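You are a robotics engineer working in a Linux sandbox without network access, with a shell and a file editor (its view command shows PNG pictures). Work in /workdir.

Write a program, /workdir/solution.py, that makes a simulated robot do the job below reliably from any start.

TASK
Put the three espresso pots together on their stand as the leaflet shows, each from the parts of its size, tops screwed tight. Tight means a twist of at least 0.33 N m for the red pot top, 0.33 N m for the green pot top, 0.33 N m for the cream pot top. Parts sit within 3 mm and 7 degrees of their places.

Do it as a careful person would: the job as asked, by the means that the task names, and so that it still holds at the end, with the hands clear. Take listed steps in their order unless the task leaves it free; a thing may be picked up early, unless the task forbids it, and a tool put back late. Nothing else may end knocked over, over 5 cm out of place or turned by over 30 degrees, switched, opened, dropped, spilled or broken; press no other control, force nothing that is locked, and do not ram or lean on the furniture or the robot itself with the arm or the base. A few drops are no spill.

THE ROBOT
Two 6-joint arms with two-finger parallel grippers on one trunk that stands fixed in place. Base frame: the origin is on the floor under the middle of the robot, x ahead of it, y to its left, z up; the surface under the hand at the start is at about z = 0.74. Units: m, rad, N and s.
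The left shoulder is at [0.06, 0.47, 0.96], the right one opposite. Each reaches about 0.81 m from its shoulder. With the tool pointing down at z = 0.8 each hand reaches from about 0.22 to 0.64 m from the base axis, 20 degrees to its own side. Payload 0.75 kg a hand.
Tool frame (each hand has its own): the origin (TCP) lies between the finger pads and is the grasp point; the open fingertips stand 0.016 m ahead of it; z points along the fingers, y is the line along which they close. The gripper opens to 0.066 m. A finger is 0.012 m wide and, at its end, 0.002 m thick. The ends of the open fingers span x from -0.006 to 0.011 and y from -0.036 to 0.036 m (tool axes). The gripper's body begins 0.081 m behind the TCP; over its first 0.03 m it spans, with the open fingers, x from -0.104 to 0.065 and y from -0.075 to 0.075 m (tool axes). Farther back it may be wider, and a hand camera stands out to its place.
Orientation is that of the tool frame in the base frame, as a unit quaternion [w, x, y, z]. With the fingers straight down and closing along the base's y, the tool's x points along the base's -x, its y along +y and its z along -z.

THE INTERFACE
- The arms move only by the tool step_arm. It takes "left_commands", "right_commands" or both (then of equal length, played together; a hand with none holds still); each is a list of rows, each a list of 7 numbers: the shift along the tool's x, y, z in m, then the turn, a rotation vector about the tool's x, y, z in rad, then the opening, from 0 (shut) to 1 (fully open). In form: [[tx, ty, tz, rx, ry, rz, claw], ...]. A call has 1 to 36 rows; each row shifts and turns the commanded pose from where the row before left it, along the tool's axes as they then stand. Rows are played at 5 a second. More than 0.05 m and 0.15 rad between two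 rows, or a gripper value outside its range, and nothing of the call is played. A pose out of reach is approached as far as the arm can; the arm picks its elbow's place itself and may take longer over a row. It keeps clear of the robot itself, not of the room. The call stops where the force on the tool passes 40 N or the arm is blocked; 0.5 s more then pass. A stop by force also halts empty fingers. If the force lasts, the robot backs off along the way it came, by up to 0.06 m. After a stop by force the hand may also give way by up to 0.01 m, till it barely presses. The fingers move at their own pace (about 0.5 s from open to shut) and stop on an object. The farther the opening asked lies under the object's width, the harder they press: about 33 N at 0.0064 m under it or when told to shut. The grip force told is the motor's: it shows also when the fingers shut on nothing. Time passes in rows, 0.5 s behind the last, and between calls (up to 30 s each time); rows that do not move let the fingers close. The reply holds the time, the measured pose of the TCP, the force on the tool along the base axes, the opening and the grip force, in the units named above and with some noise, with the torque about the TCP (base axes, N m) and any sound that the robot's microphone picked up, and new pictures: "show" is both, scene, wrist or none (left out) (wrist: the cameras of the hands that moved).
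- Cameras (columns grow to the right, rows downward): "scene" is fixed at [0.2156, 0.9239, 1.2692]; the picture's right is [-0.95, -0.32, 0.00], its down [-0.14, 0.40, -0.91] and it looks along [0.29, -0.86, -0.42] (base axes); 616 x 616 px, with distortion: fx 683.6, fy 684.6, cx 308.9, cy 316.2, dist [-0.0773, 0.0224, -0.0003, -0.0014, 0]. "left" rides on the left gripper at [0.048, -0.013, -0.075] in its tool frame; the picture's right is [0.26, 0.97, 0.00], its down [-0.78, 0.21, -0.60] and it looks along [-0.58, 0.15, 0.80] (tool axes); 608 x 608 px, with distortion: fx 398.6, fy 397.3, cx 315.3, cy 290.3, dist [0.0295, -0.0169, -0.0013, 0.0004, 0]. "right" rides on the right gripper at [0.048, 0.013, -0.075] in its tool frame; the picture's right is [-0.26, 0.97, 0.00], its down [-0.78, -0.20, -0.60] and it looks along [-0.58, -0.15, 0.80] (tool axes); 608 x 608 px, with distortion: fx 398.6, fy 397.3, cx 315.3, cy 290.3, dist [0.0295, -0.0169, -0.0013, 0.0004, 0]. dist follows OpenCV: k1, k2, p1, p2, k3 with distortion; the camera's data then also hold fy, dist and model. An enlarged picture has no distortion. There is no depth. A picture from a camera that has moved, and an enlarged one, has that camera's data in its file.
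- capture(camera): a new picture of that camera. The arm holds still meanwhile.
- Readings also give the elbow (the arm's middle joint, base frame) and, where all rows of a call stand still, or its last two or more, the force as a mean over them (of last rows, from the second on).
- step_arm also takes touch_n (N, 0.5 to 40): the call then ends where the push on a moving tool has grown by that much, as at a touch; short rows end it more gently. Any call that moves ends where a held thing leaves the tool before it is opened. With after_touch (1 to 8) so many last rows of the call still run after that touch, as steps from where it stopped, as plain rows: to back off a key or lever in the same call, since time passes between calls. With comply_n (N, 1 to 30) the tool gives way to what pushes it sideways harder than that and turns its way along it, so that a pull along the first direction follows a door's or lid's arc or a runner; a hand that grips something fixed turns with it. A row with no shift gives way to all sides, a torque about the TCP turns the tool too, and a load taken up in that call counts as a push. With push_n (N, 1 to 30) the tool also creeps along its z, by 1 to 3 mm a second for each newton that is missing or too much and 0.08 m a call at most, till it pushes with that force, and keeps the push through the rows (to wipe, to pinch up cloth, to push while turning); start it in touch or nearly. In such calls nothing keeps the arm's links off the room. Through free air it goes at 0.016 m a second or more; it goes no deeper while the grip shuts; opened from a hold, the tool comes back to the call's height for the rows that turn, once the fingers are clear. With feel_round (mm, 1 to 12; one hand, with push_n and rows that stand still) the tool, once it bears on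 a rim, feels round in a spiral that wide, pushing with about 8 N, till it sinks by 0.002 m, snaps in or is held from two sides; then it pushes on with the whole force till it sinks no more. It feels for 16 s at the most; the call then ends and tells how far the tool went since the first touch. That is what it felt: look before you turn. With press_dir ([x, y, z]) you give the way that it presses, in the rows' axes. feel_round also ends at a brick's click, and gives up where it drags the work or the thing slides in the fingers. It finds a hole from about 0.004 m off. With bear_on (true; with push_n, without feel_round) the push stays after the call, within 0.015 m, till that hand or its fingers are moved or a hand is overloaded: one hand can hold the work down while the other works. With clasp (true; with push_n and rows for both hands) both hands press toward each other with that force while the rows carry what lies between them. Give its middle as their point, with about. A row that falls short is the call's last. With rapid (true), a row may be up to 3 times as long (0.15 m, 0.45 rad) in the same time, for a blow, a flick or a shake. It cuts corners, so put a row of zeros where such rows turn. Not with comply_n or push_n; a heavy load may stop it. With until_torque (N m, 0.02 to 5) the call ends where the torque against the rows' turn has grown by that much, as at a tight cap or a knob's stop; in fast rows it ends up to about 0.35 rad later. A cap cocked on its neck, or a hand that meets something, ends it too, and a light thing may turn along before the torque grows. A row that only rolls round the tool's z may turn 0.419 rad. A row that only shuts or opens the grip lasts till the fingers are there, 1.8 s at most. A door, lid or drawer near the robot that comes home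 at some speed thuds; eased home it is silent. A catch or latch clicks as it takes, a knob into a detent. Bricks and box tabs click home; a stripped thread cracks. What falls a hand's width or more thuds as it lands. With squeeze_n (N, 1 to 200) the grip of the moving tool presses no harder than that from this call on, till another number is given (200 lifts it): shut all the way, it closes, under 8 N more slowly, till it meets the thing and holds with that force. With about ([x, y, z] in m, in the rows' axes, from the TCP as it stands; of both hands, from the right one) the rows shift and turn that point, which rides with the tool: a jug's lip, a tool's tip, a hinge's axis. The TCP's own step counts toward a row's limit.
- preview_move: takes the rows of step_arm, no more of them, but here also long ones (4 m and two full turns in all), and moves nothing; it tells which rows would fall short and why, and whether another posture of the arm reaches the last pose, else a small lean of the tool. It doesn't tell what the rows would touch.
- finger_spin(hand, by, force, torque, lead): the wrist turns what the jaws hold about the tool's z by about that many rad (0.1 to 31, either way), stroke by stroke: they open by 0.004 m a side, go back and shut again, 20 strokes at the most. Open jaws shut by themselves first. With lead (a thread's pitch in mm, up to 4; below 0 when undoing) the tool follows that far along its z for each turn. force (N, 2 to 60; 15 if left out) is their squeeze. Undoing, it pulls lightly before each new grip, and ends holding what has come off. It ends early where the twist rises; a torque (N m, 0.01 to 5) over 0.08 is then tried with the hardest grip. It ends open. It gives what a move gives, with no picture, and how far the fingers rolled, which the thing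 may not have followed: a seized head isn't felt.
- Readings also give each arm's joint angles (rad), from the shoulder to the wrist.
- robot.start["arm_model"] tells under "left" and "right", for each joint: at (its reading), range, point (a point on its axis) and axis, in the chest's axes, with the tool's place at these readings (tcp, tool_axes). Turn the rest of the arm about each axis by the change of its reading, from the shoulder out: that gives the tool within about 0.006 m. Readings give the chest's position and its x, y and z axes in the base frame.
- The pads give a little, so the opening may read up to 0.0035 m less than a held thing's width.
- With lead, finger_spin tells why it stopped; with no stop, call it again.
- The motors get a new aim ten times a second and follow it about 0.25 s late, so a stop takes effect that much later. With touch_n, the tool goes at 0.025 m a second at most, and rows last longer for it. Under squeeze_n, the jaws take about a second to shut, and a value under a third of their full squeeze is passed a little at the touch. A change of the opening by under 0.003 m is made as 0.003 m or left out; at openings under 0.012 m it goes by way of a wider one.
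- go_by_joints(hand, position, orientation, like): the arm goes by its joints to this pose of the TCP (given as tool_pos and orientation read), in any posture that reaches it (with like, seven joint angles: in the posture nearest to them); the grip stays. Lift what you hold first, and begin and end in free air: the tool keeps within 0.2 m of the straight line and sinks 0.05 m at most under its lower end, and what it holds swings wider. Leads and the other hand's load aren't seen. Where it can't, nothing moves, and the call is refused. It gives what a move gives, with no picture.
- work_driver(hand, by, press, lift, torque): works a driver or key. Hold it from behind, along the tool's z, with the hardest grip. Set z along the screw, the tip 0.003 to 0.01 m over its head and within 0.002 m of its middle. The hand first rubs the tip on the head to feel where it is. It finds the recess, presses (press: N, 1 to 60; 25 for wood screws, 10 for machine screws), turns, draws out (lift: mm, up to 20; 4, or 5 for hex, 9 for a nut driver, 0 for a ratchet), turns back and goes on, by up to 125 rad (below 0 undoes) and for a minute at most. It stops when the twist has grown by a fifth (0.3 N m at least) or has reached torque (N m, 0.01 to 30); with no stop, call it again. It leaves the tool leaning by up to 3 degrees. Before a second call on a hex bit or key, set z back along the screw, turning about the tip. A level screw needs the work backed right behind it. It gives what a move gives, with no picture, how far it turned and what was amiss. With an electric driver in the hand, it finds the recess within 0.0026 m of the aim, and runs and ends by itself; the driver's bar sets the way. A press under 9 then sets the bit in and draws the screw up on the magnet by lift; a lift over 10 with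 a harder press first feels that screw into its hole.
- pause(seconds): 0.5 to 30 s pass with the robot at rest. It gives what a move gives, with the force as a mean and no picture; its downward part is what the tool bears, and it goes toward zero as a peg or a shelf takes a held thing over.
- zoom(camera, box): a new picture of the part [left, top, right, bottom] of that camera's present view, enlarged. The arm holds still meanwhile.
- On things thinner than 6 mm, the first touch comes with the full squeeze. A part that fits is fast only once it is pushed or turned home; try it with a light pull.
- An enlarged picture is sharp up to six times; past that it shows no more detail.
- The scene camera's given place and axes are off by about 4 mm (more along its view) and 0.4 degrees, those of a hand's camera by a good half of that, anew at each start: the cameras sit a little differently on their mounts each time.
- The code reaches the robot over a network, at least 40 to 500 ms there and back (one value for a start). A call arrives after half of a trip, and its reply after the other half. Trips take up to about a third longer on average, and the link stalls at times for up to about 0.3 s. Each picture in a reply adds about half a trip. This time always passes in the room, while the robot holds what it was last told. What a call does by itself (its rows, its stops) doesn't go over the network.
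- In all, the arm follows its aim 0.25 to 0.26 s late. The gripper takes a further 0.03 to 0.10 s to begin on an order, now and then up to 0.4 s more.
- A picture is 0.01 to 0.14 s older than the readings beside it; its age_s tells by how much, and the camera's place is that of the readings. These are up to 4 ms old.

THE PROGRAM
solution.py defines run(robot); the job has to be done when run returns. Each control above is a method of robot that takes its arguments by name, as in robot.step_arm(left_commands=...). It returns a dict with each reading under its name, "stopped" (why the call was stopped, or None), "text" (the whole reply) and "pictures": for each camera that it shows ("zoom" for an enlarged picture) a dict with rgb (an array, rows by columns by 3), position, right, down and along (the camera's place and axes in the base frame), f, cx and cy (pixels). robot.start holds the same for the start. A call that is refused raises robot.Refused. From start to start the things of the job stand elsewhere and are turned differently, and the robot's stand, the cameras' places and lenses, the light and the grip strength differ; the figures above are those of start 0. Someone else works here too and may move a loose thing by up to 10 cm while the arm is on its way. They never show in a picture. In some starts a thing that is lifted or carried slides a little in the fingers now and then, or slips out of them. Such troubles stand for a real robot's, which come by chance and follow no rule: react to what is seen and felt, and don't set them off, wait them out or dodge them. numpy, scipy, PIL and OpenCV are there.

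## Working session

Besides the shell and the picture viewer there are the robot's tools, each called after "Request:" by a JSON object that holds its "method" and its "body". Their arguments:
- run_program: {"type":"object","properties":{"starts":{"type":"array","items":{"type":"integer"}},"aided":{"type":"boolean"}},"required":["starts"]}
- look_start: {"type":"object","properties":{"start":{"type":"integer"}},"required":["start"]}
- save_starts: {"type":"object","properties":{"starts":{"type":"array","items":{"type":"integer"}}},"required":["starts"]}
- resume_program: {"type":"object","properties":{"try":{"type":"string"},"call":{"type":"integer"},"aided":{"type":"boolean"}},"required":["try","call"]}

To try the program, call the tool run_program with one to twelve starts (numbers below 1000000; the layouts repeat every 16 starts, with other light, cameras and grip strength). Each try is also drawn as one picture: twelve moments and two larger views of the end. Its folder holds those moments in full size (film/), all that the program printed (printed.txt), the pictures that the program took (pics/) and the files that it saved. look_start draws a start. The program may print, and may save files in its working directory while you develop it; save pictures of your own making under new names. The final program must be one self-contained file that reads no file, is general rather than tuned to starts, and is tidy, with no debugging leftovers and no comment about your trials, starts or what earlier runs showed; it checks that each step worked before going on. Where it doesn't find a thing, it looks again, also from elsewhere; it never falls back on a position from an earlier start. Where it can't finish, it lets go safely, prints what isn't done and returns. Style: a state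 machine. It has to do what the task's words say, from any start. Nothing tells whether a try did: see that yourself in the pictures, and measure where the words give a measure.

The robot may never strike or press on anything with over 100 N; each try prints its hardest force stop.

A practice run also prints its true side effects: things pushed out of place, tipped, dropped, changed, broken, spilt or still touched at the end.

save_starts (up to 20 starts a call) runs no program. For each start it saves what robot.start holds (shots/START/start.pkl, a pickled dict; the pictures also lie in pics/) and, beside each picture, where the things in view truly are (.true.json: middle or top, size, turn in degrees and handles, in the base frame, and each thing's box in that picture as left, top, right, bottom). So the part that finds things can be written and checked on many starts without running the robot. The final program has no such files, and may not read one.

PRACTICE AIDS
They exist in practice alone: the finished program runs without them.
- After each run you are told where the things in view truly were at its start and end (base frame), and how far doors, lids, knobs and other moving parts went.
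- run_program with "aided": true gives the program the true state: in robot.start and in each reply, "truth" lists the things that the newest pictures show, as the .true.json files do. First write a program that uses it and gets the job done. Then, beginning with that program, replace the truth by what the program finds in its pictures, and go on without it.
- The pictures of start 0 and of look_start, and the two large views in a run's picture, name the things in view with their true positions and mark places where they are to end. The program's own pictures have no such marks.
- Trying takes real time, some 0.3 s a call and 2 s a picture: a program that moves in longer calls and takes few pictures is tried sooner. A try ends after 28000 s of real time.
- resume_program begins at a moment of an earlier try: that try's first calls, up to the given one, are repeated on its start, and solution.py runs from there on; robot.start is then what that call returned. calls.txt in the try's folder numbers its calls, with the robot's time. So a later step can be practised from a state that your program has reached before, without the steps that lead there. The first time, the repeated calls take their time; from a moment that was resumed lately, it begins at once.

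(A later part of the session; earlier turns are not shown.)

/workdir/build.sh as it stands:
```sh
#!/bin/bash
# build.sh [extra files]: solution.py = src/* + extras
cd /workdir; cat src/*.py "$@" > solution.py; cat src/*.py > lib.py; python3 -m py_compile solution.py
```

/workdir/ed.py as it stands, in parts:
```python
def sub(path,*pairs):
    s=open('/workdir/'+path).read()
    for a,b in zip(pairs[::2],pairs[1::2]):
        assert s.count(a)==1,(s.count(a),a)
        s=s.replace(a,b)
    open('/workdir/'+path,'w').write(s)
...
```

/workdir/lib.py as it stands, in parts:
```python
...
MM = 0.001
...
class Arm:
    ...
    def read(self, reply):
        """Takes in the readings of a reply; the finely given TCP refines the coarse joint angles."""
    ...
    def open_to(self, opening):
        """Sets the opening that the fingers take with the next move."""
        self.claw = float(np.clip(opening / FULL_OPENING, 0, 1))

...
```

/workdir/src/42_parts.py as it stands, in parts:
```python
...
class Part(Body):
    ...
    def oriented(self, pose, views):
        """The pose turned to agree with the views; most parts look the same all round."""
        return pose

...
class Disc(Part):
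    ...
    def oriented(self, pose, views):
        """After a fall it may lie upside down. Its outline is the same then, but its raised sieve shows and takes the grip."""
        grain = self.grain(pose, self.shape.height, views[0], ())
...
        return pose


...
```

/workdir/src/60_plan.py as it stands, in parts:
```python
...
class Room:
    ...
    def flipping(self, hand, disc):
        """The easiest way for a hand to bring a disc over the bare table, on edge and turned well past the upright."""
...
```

```bash
cd /workdir && diff -r src_c19 src; wc -l src/*.py
```

```text
diff -r src_c19/10_base.py src/10_base.py
88a89,92
> def headlong(pose):
>     return tilt_of(pose) > 160 * DEG
> 
> 
diff -r src_c19/40_shapes.py src/40_shapes.py
102c102
<     ribs: (radius, height, radius, height) of the edges between the ten sides.
---
>     ribs: (radius, height, radius, height) of the edges between the ten sides; sole: the radius of a ten-sided underside.
105c105
<     def __init__(self, slices, rims, flanks=(), faceted=(0, 0), ribs=()):
---
>     def __init__(self, slices, rims, flanks=(), faceted=(0, 0), ribs=(), sole=0):
107c107
<         self.rims, self.flanks = rims, flanks
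---
>         self.rims, self.flanks, self.sole = rims, flanks, sole
149a150,151
>         if self.sole and eye[Z] < -distance:
>             found.append(ring_edge(self.sole * MM, 0, sides=10))
diff -r src_c19/42_parts.py src/42_parts.py
23a24
>     SIDELONG = ()                       # further leans, for when it lies on its side
35c36
<     OFF_CENTRE = 4.5                    # how far from its place it may seem to be
---
>     OFF_CENTRE, OFF_LEVEL = 4.5, 2.7    # how far from its place, and how tilted, it may seem to be
41c42
<     tight = True
---
>     tight, flipped = True, False
50,51c51,52
<     def colours(self, pose, view):
<         """Pixels of its own colour in a view. On its side, what does not face upward may mirror the table."""
---
>     def patch(self, pose, eye):
>         """Points of it that show its own colour to an eye. On its side, what does not face upward may mirror the table."""
54,59c55,61
<             facing = unit((unit(view.eye - pose[:3, 3]) + [0, 0, 1]) @ pose[:3, :2])
<             patch = np.c_[np.outer([*self.shape.walls(heights)][1], facing), heights]
<         else:
<             radius, height = np.array(self.shape.rims[0][:2]) * MM
<             patch = np.vstack([ring_edge(radius * share, height, count=16)[:, :3] for share in self.PATCH])
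<         pixels = view.project(apply(pose, patch))
---
>             facing = unit((unit(eye - pose[:3, 3]) + [0, 0, 1]) @ pose[:3, :2])
>             return np.c_[np.outer([*self.shape.walls(heights)][1], facing), heights]
>         radius, height = np.array(self.shape.rims[0][:2]) * MM
>         return np.vstack([ring_edge(radius * share, height, count=16)[:, :3] for share in self.PATCH])
> 
>     def colours(self, pose, view):
>         pixels = view.project(apply(pose, self.patch(pose, view.eye)))
101,102c103,104
<         down = miss[Z] < 3.2 and tilt < 4.5 if lenient else miss[Z] < 2 and tilt < 2.7
<         upright = miss[Z] < 3.8 and tilt < min(1.4 + 0.5 * self.setbacks, 2.7)
---
>         down = miss[Z] < 3.2 and tilt < 4.5 if lenient else miss[Z] < 2 and tilt < self.OFF_LEVEL
>         upright = miss[Z] < 3.8 and tilt < min(1.4 + 0.5 * self.setbacks, self.OFF_LEVEL)
171a174
>     SIDELONG, OFF_LEVEL = (1.2, 1.4, 1.6, 1.8, 2.0, 2.15), 2.3
181c184,187
<                      faceted=(-1, top - 14.05), ribs=[(base + 0.05, 2.5, neck + 1.65, top - 14.1)])
---
>                      faceted=(-1, top - 14.05), ribs=[(base + 0.05, 2.5, neck + 1.65, top - 14.1)], sole=base - 1.5)
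> 
>     def patch(self, pose, eye):
>         return ring_edge(self.shape.radius / 2, 0, count=16)[:, :3] if headlong(pose) else super().patch(pose, eye)
250a257,263
> 
>     def oriented(self, pose, views):
>         """After a fall it may lie upside down. Its outline is the same then, but its raised sieve shows and takes the grip."""
>         grain = self.grain(pose, self.shape.height, views[0], ())
>         self.flipped = self.lost_at is not None and len(grain) > 100 and np.percentile(grain, 70) > 0.09
>         self.width, self.depth = 2 * self.shape.slices[0 if self.flipped else -1, 2], (-3.2 if self.flipped else 0.5) * MM
>         return pose
diff -r src_c19/45_search.py src/45_search.py
201a202,210
>     def inverted(self, part, known):
>         """Finds of a lost boiler that stands on its head, at the places where its foot seems to show."""
>         if not isinstance(part, Boiler) or part.lost_at is None:
>             return []
>         foot = TABLE + part.shape.height
>         score = self.pooled((plan.circles(self.area, 0.95 * part.shape.radius, foot - 2 * MM) for plan in self.plans), foot)
>         peaks = self.area.peaks(self.area.clear(score, known), 16)
>         return self.judge(part, [shift(*place, foot) @ turn(Y, np.pi) for place, _ in peaks], known)
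> 
222c231
<         for method in (self.standing, self.toppled, self.tumbled):
---
>         for method in (self.standing, self.toppled, self.inverted, self.tumbled):
diff -r src_c19/60_plan.py src/60_plan.py
108c108
<         for pitch in sorted(part.PITCHES, key=abs):
---
>         for pitch in sorted([*part.PITCHES, *(part.SIDELONG if lying(pose) else ())], key=abs):
130a131,132
>         if part.flipped:
>             return min((self.flipping(hand, part) for hand in hands), key=lambda way: way.cost)
145a148,162
>     def flipping(self, hand, disc):
>         """The easiest way for a hand to bring a disc over the bare table, on edge and turned well past the upright."""
>         best, spots = Transfer(np.inf, hand, None, None, False), [spot for spot in self.spots(disc) if spot[Z, 3] < BOARD]
>         for pitch in disc.PITCHES[np.abs(disc.PITCHES) > 0.58] if spots else ():
>             grasps = disc.grasps(pitch)[0]
>             wrists = apply(disc.pose @ grasps, [[0, 0, -HAND]])[:, 0, :2]
>             cost = self.taking(hand, disc, disc.pose, grasps) + np.interp(length(wrists), (0.2, 0.3), (6, 0))
>             for tilt, drop in itertools.product((100, 106, 112, 118), (3, 12, 22)) if cost.min() < best.cost else ():
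>                 slant = turn(Y, np.sign(pitch) * tilt * DEG) @ turn(Z, -SPINS[cost.argmin()]) @ shift(*-disc.middle)
>                 places = np.vstack([spot @ turn(Z, SPINS) @ shift(z=drop * MM - disc.lowest(slant)) @ slant for spot in spots[:4]])
>                 further = self.effort(hand, places @ grasps[cost.argmin()], disc.width + 9 * MM, [disc], TABLE)
>                 total = cost.min() + further.min() + 0.3 * (118 - tilt) + 0.1 * drop
>                 best = Transfer(total, hand, grasps[cost.argmin()], places[further.argmin()], False) if total < best.cost else best
>         return best
> 
182a200,215
> 
>     def tipping(self, hand, boiler):
>         """The effort, tool poses and outcome of the easiest press on the edge of its foot that tips a boiler off its neck."""
>         found = []
>         for heading in SPINS:
>             edge = shift(*boiler.rim(boiler.pose)) @ turn(Z, heading) @ shift(boiler.width / 2)
>             tips = apply(edge @ turn(Y, np.linspace(0, 0.9, 7)), [[4 * MM, 0, boiler.shape.height - 5 * MM]])[:, 0]
>             tips = np.vstack([tips[0] + [0, 0, 9 * MM], tips, tips[-1] + 30 * MM * edge[:3, X]])
>             fallen = edge @ turn(Y, np.pi / 2) @ inverse(edge) @ boiler.pose
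>             crowded = np.interp(self.clearance(apply(fallen, boiler.points())[None], [boiler])[0] / MM, (-20, 0, 30), (20, 4, 0))
>             for lean, roll in itertools.product((0.35, 0.6), (0, np.pi)):
>                 tool = tool_down(heading + np.pi, lean) @ shift(-4 * MM) @ turn(Z, roll) @ shift(*-Fingers.TIP)
>                 poses = np.array([shift(*tip) @ tool for tip in tips])
>                 cost = self.effort(hand, poses, 0, [boiler]) + boiler.unease(poses, 0.15, 0.3)
>                 found.append((cost.max() + crowded, (poses, fallen)))
>         return min(found, key=lambda one: one[0])
diff -r src_c19/70_job.py src/70_job.py
25c25
<         self.state, self.setbacks = "calibrate", 0
---
>         self.state, self.setbacks, self.stalls = "calibrate", 0, 0
33c33
<             self.state = getattr(self, self.state)()
---
>             self.state, self.stalls = getattr(self, self.state)(), 0
36c36,37
<             self.state = {"recover": "finish", "finish": None}.get(self.state, "recover")
---
>             self.stalls += 1
>             self.state = None if self.state == "finish" else "recover" if self.stalls < 4 else "finish"
179c180
<         """The hand and tool pose for a nudge, out of each hand's effort and pose; the hand in work is favoured."""
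---
>         """The hand and the move for a nudge, out of each hand's effort and move; the hand in work is favoured."""
331a333,334
>                 if isinstance(part, Boiler) and headlong(part.pose):
>                     return "overturn"
335a339,354
>     def overturn(self):
>         """Tips a boiler that stands on its head onto its side, where it can be gripped."""
>         boiler = self.part
>         tippings = {hand: self.room.tipping(hand, boiler) for hand in self.hands}
>         hand, (poses, fallen) = self.easiest(tippings)
>         if tippings[hand][0] == np.inf:
>             raise Trouble(f"no hand can tip the {boiler.name}")
>         hand.open_to(0)
>         self.travel(hand, shift(z=30 * MM) @ poses[0])
>         self.reach(poses[0], Fingers.TIP, 10 * MM)
>         hand.glide(*poses[1:], speed=0.12, rest=3)
>         hand.withdraw([0, 0, 45 * MM])
>         boiler.failures.append(poses[0])
>         boiler.pose = fallen
>         return "locate"
> 
379c398
<         hand.open_to(part.width + 14 * MM)
---
>         hand.open_to(part.width + (7 if part.flipped else 14) * MM)
429c448,457
<         return "carry"
---
>         return "flip" if part.flipped else "carry"
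> 
>     def flip(self):
>         """Lets go of a disc that lay upside down, on edge and so leant that it falls the right way up."""
>         part, hand, pose = self.part, self.hand, self.way.place @ self.way.grasp
>         self.travel(hand, shift(z=30 * MM) @ pose)
>         self.reach(pose, Fingers.TIP, 8 * MM)
>         part.pose, part.setbacks = self.way.place, part.setbacks + 1
>         self.let_go()
>         return "locate"
    99 src/10_base.py
   269 src/20_arm.py
   184 src/30_vision.py
   158 src/40_shapes.py
   346 src/42_parts.py
   353 src/45_search.py
   109 src/50_hand.py
   262 src/60_plan.py
   677 src/70_job.py
  2457 total
```

```bash
cd /workdir && cp -r src src_c20_flip && cat ed.py && python3 - <<'EOF'
import re
from ed import sub
sub('src/42_parts.py', "    tight, flipped = True, False\n", "    tight = True\n")
s=open('src/42_parts.py').read()
i=s.index('\n    def oriented(self, pose, views):\n        """After a fall it may lie upside down.')
j=s.index("        return pose\n", i)+len("        return pose\n")
s=s[:i]+s[j:]
open('src/42_parts.py','w').write(s)
s=open('src/60_plan.py').read()
s=s.replace("""        if part.flipped:
            return min((self.flipping(hand, part) for hand in hands), key=lambda way: way.cost)
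""","")
i=s.index("    def flipping(self, hand, disc):")
j=s.index("        return best\n\n", i)+len("        return best\n\n")
s=s[:i]+s[j:]
open('src/60_plan.py','w').write(s)
s=open('src/70_job.py').read()
s=s.replace("hand.open_to(part.width + (7 if part.flipped else 14) * MM)","hand.open_to(part.width + 14 * MM)")
i=s.index('        return "flip" if part.flipped else "carry"')
j=s.index('        return "locate"\n', i)+len('        return "locate"\n')
s=s[:i]+'        return "carry"\n'+s[j:]
open('src/70_job.py','w').write(s)
EOF
diff -r src_c19 src; grep -n "flip" src/*.py; awk 'length>135' src/*.py
```

```text
def sub(path,*pairs):
    s=open('/workdir/'+path).read()
    for a,b in zip(pairs[::2],pairs[1::2]):
        assert s.count(a)==1,(s.count(a),a)
        s=s.replace(a,b)
    open('/workdir/'+path,'w').write(s)
def swap(path,start,end,new):
    s=open('/workdir/'+path).read(); assert s.count(start)==1,(s.count(start),start)
    i=s.index(start); j=s.index(end,i+1) if end else len(s)
    open('/workdir/'+path,'w').write(s[:i]+new+s[j:])
diff -r src_c19/10_base.py src/10_base.py
88a89,92
> def headlong(pose):
>     return tilt_of(pose) > 160 * DEG
> 
> 
diff -r src_c19/40_shapes.py src/40_shapes.py
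102c102
<     ribs: (radius, height, radius, height) of the edges between the ten sides.
---
>     ribs: (radius, height, radius, height) of the edges between the ten sides; sole: the radius of a ten-sided underside.
105c105
<     def __init__(self, slices, rims, flanks=(), faceted=(0, 0), ribs=()):
---
>     def __init__(self, slices, rims, flanks=(), faceted=(0, 0), ribs=(), sole=0):
107c107
<         self.rims, self.flanks = rims, flanks
---
>         self.rims, self.flanks, self.sole = rims, flanks, sole
149a150,151
>         if self.sole and eye[Z] < -distance:
>             found.append(ring_edge(self.sole * MM, 0, sides=10))
diff -r src_c19/42_parts.py src/42_parts.py
23a24
>     SIDELONG = ()                       # further leans, for when it lies on its side
35c36
<     OFF_CENTRE = 4.5                    # how far from its place it may seem to be
---
>     OFF_CENTRE, OFF_LEVEL = 4.5, 2.7    # how far from its place, and how tilted, it may seem to be
50,51c51,52
<     def colours(self, pose, view):
<         """Pixels of its own colour in a view. On its side, what does not face upward may mirror the table."""
---
>     def patch(self, pose, eye):
>         """Points of it that show its own colour to an eye. On its side, what does not face upward may mirror the table."""
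54,59c55,61
<             facing = unit((unit(view.eye - pose[:3, 3]) + [0, 0, 1]) @ pose[:3, :2])
<             patch = np.c_[np.outer([*self.shape.walls(heights)][1], facing), heights]
<         else:
<             radius, height = np.array(self.shape.rims[0][:2]) * MM
<             patch = np.vstack([ring_edge(radius * share, height, count=16)[:, :3] for share in self.PATCH])
<         pixels = view.project(apply(pose, patch))
---
>             facing = unit((unit(eye - pose[:3, 3]) + [0, 0, 1]) @ pose[:3, :2])
>             return np.c_[np.outer([*self.shape.walls(heights)][1], facing), heights]
>         radius, height = np.array(self.shape.rims[0][:2]) * MM
>         return np.vstack([ring_edge(radius * share, height, count=16)[:, :3] for share in self.PATCH])
> 
>     def colours(self, pose, view):
>         pixels = view.project(apply(pose, self.patch(pose, view.eye)))
101,102c103,104
<         down = miss[Z] < 3.2 and tilt < 4.5 if lenient else miss[Z] < 2 and tilt < 2.7
<         upright = miss[Z] < 3.8 and tilt < min(1.4 + 0.5 * self.setbacks, 2.7)
---
>         down = miss[Z] < 3.2 and tilt < 4.5 if lenient else miss[Z] < 2 and tilt < self.OFF_LEVEL
>         upright = miss[Z] < 3.8 and tilt < min(1.4 + 0.5 * self.setbacks, self.OFF_LEVEL)
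171a174
>     SIDELONG, OFF_LEVEL = (1.2, 1.4, 1.6, 1.8, 2.0, 2.15), 2.3
181c184,187
<                      faceted=(-1, top - 14.05), ribs=[(base + 0.05, 2.5, neck + 1.65, top - 14.1)])
---
>                      faceted=(-1, top - 14.05), ribs=[(base + 0.05, 2.5, neck + 1.65, top - 14.1)], sole=base - 1.5)
> 
>     def patch(self, pose, eye):
>         return ring_edge(self.shape.radius / 2, 0, count=16)[:, :3] if headlong(pose) else super().patch(pose, eye)
diff -r src_c19/45_search.py src/45_search.py
201a202,210
>     def inverted(self, part, known):
>         """Finds of a lost boiler that stands on its head, at the places where its foot seems to show."""
>         if not isinstance(part, Boiler) or part.lost_at is None:
>             return []
>         foot = TABLE + part.shape.height
>         score = self.pooled((plan.circles(self.area, 0.95 * part.shape.radius, foot - 2 * MM) for plan in self.plans), foot)
>         peaks = self.area.peaks(self.area.clear(score, known), 16)
>         return self.judge(part, [shift(*place, foot) @ turn(Y, np.pi) for place, _ in peaks], known)
> 
222c231
<         for method in (self.standing, self.toppled, self.tumbled):
---
>         for method in (self.standing, self.toppled, self.inverted, self.tumbled):
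diff -r src_c19/60_plan.py src/60_plan.py
108c108
<         for pitch in sorted(part.PITCHES, key=abs):
---
>         for pitch in sorted([*part.PITCHES, *(part.SIDELONG if lying(pose) else ())], key=abs):
182a183,198
> 
>     def tipping(self, hand, boiler):
>         """The effort, tool poses and outcome of the easiest press on the edge of its foot that tips a boiler off its neck."""
>         found = []
>         for heading in SPINS:
>             edge = shift(*boiler.rim(boiler.pose)) @ turn(Z, heading) @ shift(boiler.width / 2)
>             tips = apply(edge @ turn(Y, np.linspace(0, 0.9, 7)), [[4 * MM, 0, boiler.shape.height - 5 * MM]])[:, 0]
>             tips = np.vstack([tips[0] + [0, 0, 9 * MM], tips, tips[-1] + 30 * MM * edge[:3, X]])
>             fallen = edge @ turn(Y, np.pi / 2) @ inverse(edge) @ boiler.pose
>             crowded = np.interp(self.clearance(apply(fallen, boiler.points())[None], [boiler])[0] / MM, (-20, 0, 30), (20, 4, 0))
>             for lean, roll in itertools.product((0.35, 0.6), (0, np.pi)):
>                 tool = tool_down(heading + np.pi, lean) @ shift(-4 * MM) @ turn(Z, roll) @ shift(*-Fingers.TIP)
>                 poses = np.array([shift(*tip) @ tool for tip in tips])
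>                 cost = self.effort(hand, poses, 0, [boiler]) + boiler.unease(poses, 0.15, 0.3)
>                 found.append((cost.max() + crowded, (poses, fallen)))
>         return min(found, key=lambda one: one[0])
diff -r src_c19/70_job.py src/70_job.py
25c25
<         self.state, self.setbacks = "calibrate", 0
---
>         self.state, self.setbacks, self.stalls = "calibrate", 0, 0
33c33
<             self.state = getattr(self, self.state)()
---
>             self.state, self.stalls = getattr(self, self.state)(), 0
36c36,37
<             self.state = {"recover": "finish", "finish": None}.get(self.state, "recover")
---
>             self.stalls += 1
>             self.state = None if self.state == "finish" else "recover" if self.stalls < 4 else "finish"
179c180
<         """The hand and tool pose for a nudge, out of each hand's effort and pose; the hand in work is favoured."""
---
>         """The hand and the move for a nudge, out of each hand's effort and move; the hand in work is favoured."""
331a333,334
>                 if isinstance(part, Boiler) and headlong(part.pose):
>                     return "overturn"
333a337,352
>         return "locate"
> 
>     def overturn(self):
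>         """Tips a boiler that stands on its head onto its side, where it can be gripped."""
>         boiler = self.part
>         tippings = {hand: self.room.tipping(hand, boiler) for hand in self.hands}
>         hand, (poses, fallen) = self.easiest(tippings)
>         if tippings[hand][0] == np.inf:
>             raise Trouble(f"no hand can tip the {boiler.name}")
>         hand.open_to(0)
>         self.travel(hand, shift(z=30 * MM) @ poses[0])
>         self.reach(poses[0], Fingers.TIP, 10 * MM)
>         hand.glide(*poses[1:], speed=0.12, rest=3)
>         hand.withdraw([0, 0, 45 * MM])
>         boiler.failures.append(poses[0])
>         boiler.pose = fallen
```

```bash
cd /workdir && (time (./build.sh dev.py dry.py; timeout 400 python3 mock.py 041_start0 77 2>&1 | tail -5)); tail -8 /tmp/mock/dev.txt; ./build.sh; cp solution.py final_B.py; python3 -m pyflakes solution.py 2>&1 | head; python3 -c "import ast;ast.parse(open('solution.py').read())"; grep -n "open(\|pickle\|json\|truth" solution.py | head
```

```text
880   carry
883   lower
      settled 885 886 True [-0.1, 0.1, -3.3]
      sink 886 889 [-0.2, -0.0, -0.9] q [ 0.77  0.67  1.19 -0.12  0.66  0.26]
891   verify
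      >> The large lid is in its place.
      offset [0.0, 0.0, 0.0] choose True True TRUE [-70.0, -741.0, -73.0] tilt 0 yaw -91.0 (-816)
893   finish
python3.13: No module named pyflakes
real	0m12.067s
user	0m12.109s
sys	0m0.330s
```

```bash
cd /workdir && sed -n 1,140p src/70_job.py
```

```text
# ---------------------------------------------------------------- the job

def way_out(pose):
    """The way nearest to straight up along which open fingers leave what is between them."""
    return unit(np.array([0, 0, 1.0]) - pose[Z, Y] * pose[:3, Y])


class Job:
    """The state machine. Each state is a method that does one step, checks it, and names the next state."""

    PATIENCE = 10
    SIGHTINGS = [(0.33, 0, 0, 0), (0.25, 0.1, -1, 0), (0.22, 0.4, -2.2, 0), (0.22, 0.35, 0, 0.3), (0.22, 0.8, 0, 0),
                 (0.22, 0.35, 0, -0.3), (0.25, 0.1, 1, 0), (0.22, 0.4, 2.2, 0)]
    SURVEY = np.array([(0.32, 0.08), (0.32, 0.3), (0.32, 0.54), (0.48, 0.44), (0.48, 0.18), (0.62, 0.08), (0.62, 0.32),
                       (0.62, 0.56), (0.76, 0.44), (0.76, 0.2)])
    CORNERS = np.array([(0.255, -0.72), (0.86, 0.66)])
    THREAD_LEAD, THREAD_DEPTH, TIGHT, AMPLE_TURN = 2.5 * MM / (2 * np.pi), 5 * MM, 0.33, 18.5

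    def __init__(self, robot):
        self.robot, self.room = robot, Room()
        self.hands = [Hand(robot, side) for side in ("left", "right")]
        self.steps = [self.room.parts[kind, size] for kind in STEPS for size in range(3)]
        self.state, self.setbacks, self.stalls = "calibrate", 0, 0
        self.hand, self.part, self.way = self.hands[0], None, None
        self.origin, self.station, self.sighted = None, None, None
        self.looks, self.mishaps, self.lowerings, self.nudges = 0, 0, 0, 0
        self.span, self.inside = 0.0, False

    def step(self):
        try:
            self.state, self.stalls = getattr(self, self.state)(), 0
        except (Trouble, ValueError, self.robot.Refused) as trouble:
            self.note(f"In state {self.state}: {trouble}")
            self.stalls += 1
            self.state = None if self.state == "finish" else "recover" if self.stalls < 4 else "finish"

    # ------------------------------------------------------------ helpers

    def note(self, setback):
        """Tells of a setback, and remembers where the hand was, so that the next try differs."""
        print(setback)
        (self.part or self).setbacks += 1
        if self.part:
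            self.part.failures.append(self.hand.pose())

    def doubt(self):
        """Marks an insert that lies uppermost in the pot for a new check."""
        for part in self.room.pot(self.part.size)[-1:]:
            part.suspect |= part.INSERT

    def park(self, hand):
        if not hand.parked:
            hand.open_to(FULL_OPENING)
            hand.follow(self.room.path(hand, shift(0.3, -0.47 * hand.mirror, 1.03) @ tool_down(0)))
            hand.parked = True

    def travel(self, hand, pose):
        """Takes a hand through free air to a pose, with the other one out of its way."""
        self.park(self.hands[hand is self.hands[0]])
        self.hand, hand.parked = hand, False
        hand.follow(self.room.path(hand, pose), speed=0.65 if hand.load else 1, rest=1)

    def overlook(self, places, distance, aside=0.0):
        """Views from above of some places on the table, each by the hand on that side."""
        views = []
        for place in sorted(places, key=lambda place: (place[Y] < 0) != (self.hand.side == "right")):
            hand, target = self.hands[int(place[Y] < 0)], np.r_[place[:2], TABLE]
            pose = self.room.sighting(hand, target, distance, 0.6 * hand.heading_to(target) + aside * hand.mirror, -0.25)
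            if pose is not None:
                hand.open_to(FULL_OPENING)
                self.travel(hand, pose)
                views.append(hand.look())
        return views

    def search(self, views, low, high):
        """Looks in the views for all parts that have no pose."""
        for view in views:
            view.cover([apply(self.room.leaflet, Leaflet.CORNERS)])
        wanted = [part for part in self.room.parts.values() if part.pose is None and (part in self.steps or not self.part)]
        area = Area(np.maximum(low, self.CORNERS[0]), np.minimum(high, self.CORNERS[1]))
        Search(views, area).find(wanted, self.room.known())
        self.room.left_end = max([self.room.left_end] + [part.pose[Y, 3] + 0.13 for part in self.room.known()])

    def look_at(self, part):
        return self.hand.look(apply(part.pose, [0, 0, part.shape.height * 0.6]), part.shape.radius + 28 * MM)

    def overhead(self, hand, part, aside=0.0):
        """A tool pose for a steep look at a part; None if the hand has none."""
        middle = apply(part.pose, part.middle)
        return self.room.sighting(hand, middle, 0.28, hand.heading_to(middle) + aside * hand.mirror, -0.2)

    def examine(self, part, view):
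        """Measures a loose part anew. False if it isn't there."""
        fit = examined(part, view, near(self.room.known(part), part.pose, 70 * MM))
        perched = part.lowest(fit.pose) > TABLE + 25 * MM and not part.placed
        least = part.LEAST + (0.05 if lying(fit.pose) else -0.1 if perched else -0.05)
        found = fit.support > least and part.lowest(fit.pose) > TABLE - 7 * MM
        if found:
            part.pose = part.oriented(fit.pose, [view])
        return found

    def hiders(self, thing):
        return near(self.room.known(thing), thing.pose, 0.2)

    def move_pot(self, thing, pose):
        """Gives a new pose to one thing of the pot in work; the others go along."""
        move = pose @ inverse(thing.pose)
        for other in {thing, *self.room.pot(self.part.size)}:
            other.pose = move @ other.pose

    def measure_seat(self):
        """Measures what takes the part anew, if it is in view. A closed boiler is first found by its disc."""
        seat, pot = self.room.seat_of(self.part), self.room.pot(self.part.size)
        view, guide = self.look_at(seat), pot[-1] if isinstance(self.part, Top) else seat
        hiders = self.hiders(guide)
        for reach in (4 * MM, 12 * MM):
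            fit = seat_fit(guide, view, hiders, reach)
            if fit.support > 0.33 and guide.genuine(fit.pose, view, hiders):
                self.move_pot(guide, fit.pose)
                break
        else:
            if fit.count >= 25:
                if isinstance(guide, Boiler):
                    guide.suspect = self.mishaps > 0
                raise Trouble(f"the place of the {self.part.name} is not seen")
        if guide is not seat and (fit := seat_fit(seat, view, self.hiders(seat))).support > 0.28:
            self.move_pot(seat, fit.pose)
        self.range_seat(view, 1.0)

    def range_seat(self, view, share):
        """A basket has the least play in its place: its boiler's pose is corrected by this share of a finer fit."""
        if isinstance(self.part, Basket) and self.way.final:
            seat = self.room.seat_of(self.part)
            fit = ranged_fit(seat, view, self.hiders(seat))
            if fit.support > 0.33 and fit.count > 40:
                self.move_pot(seat, nudged(seat.pose, share * between(seat.pose, fit.pose)))

    def measure_load(self, least, change=0.0):
```

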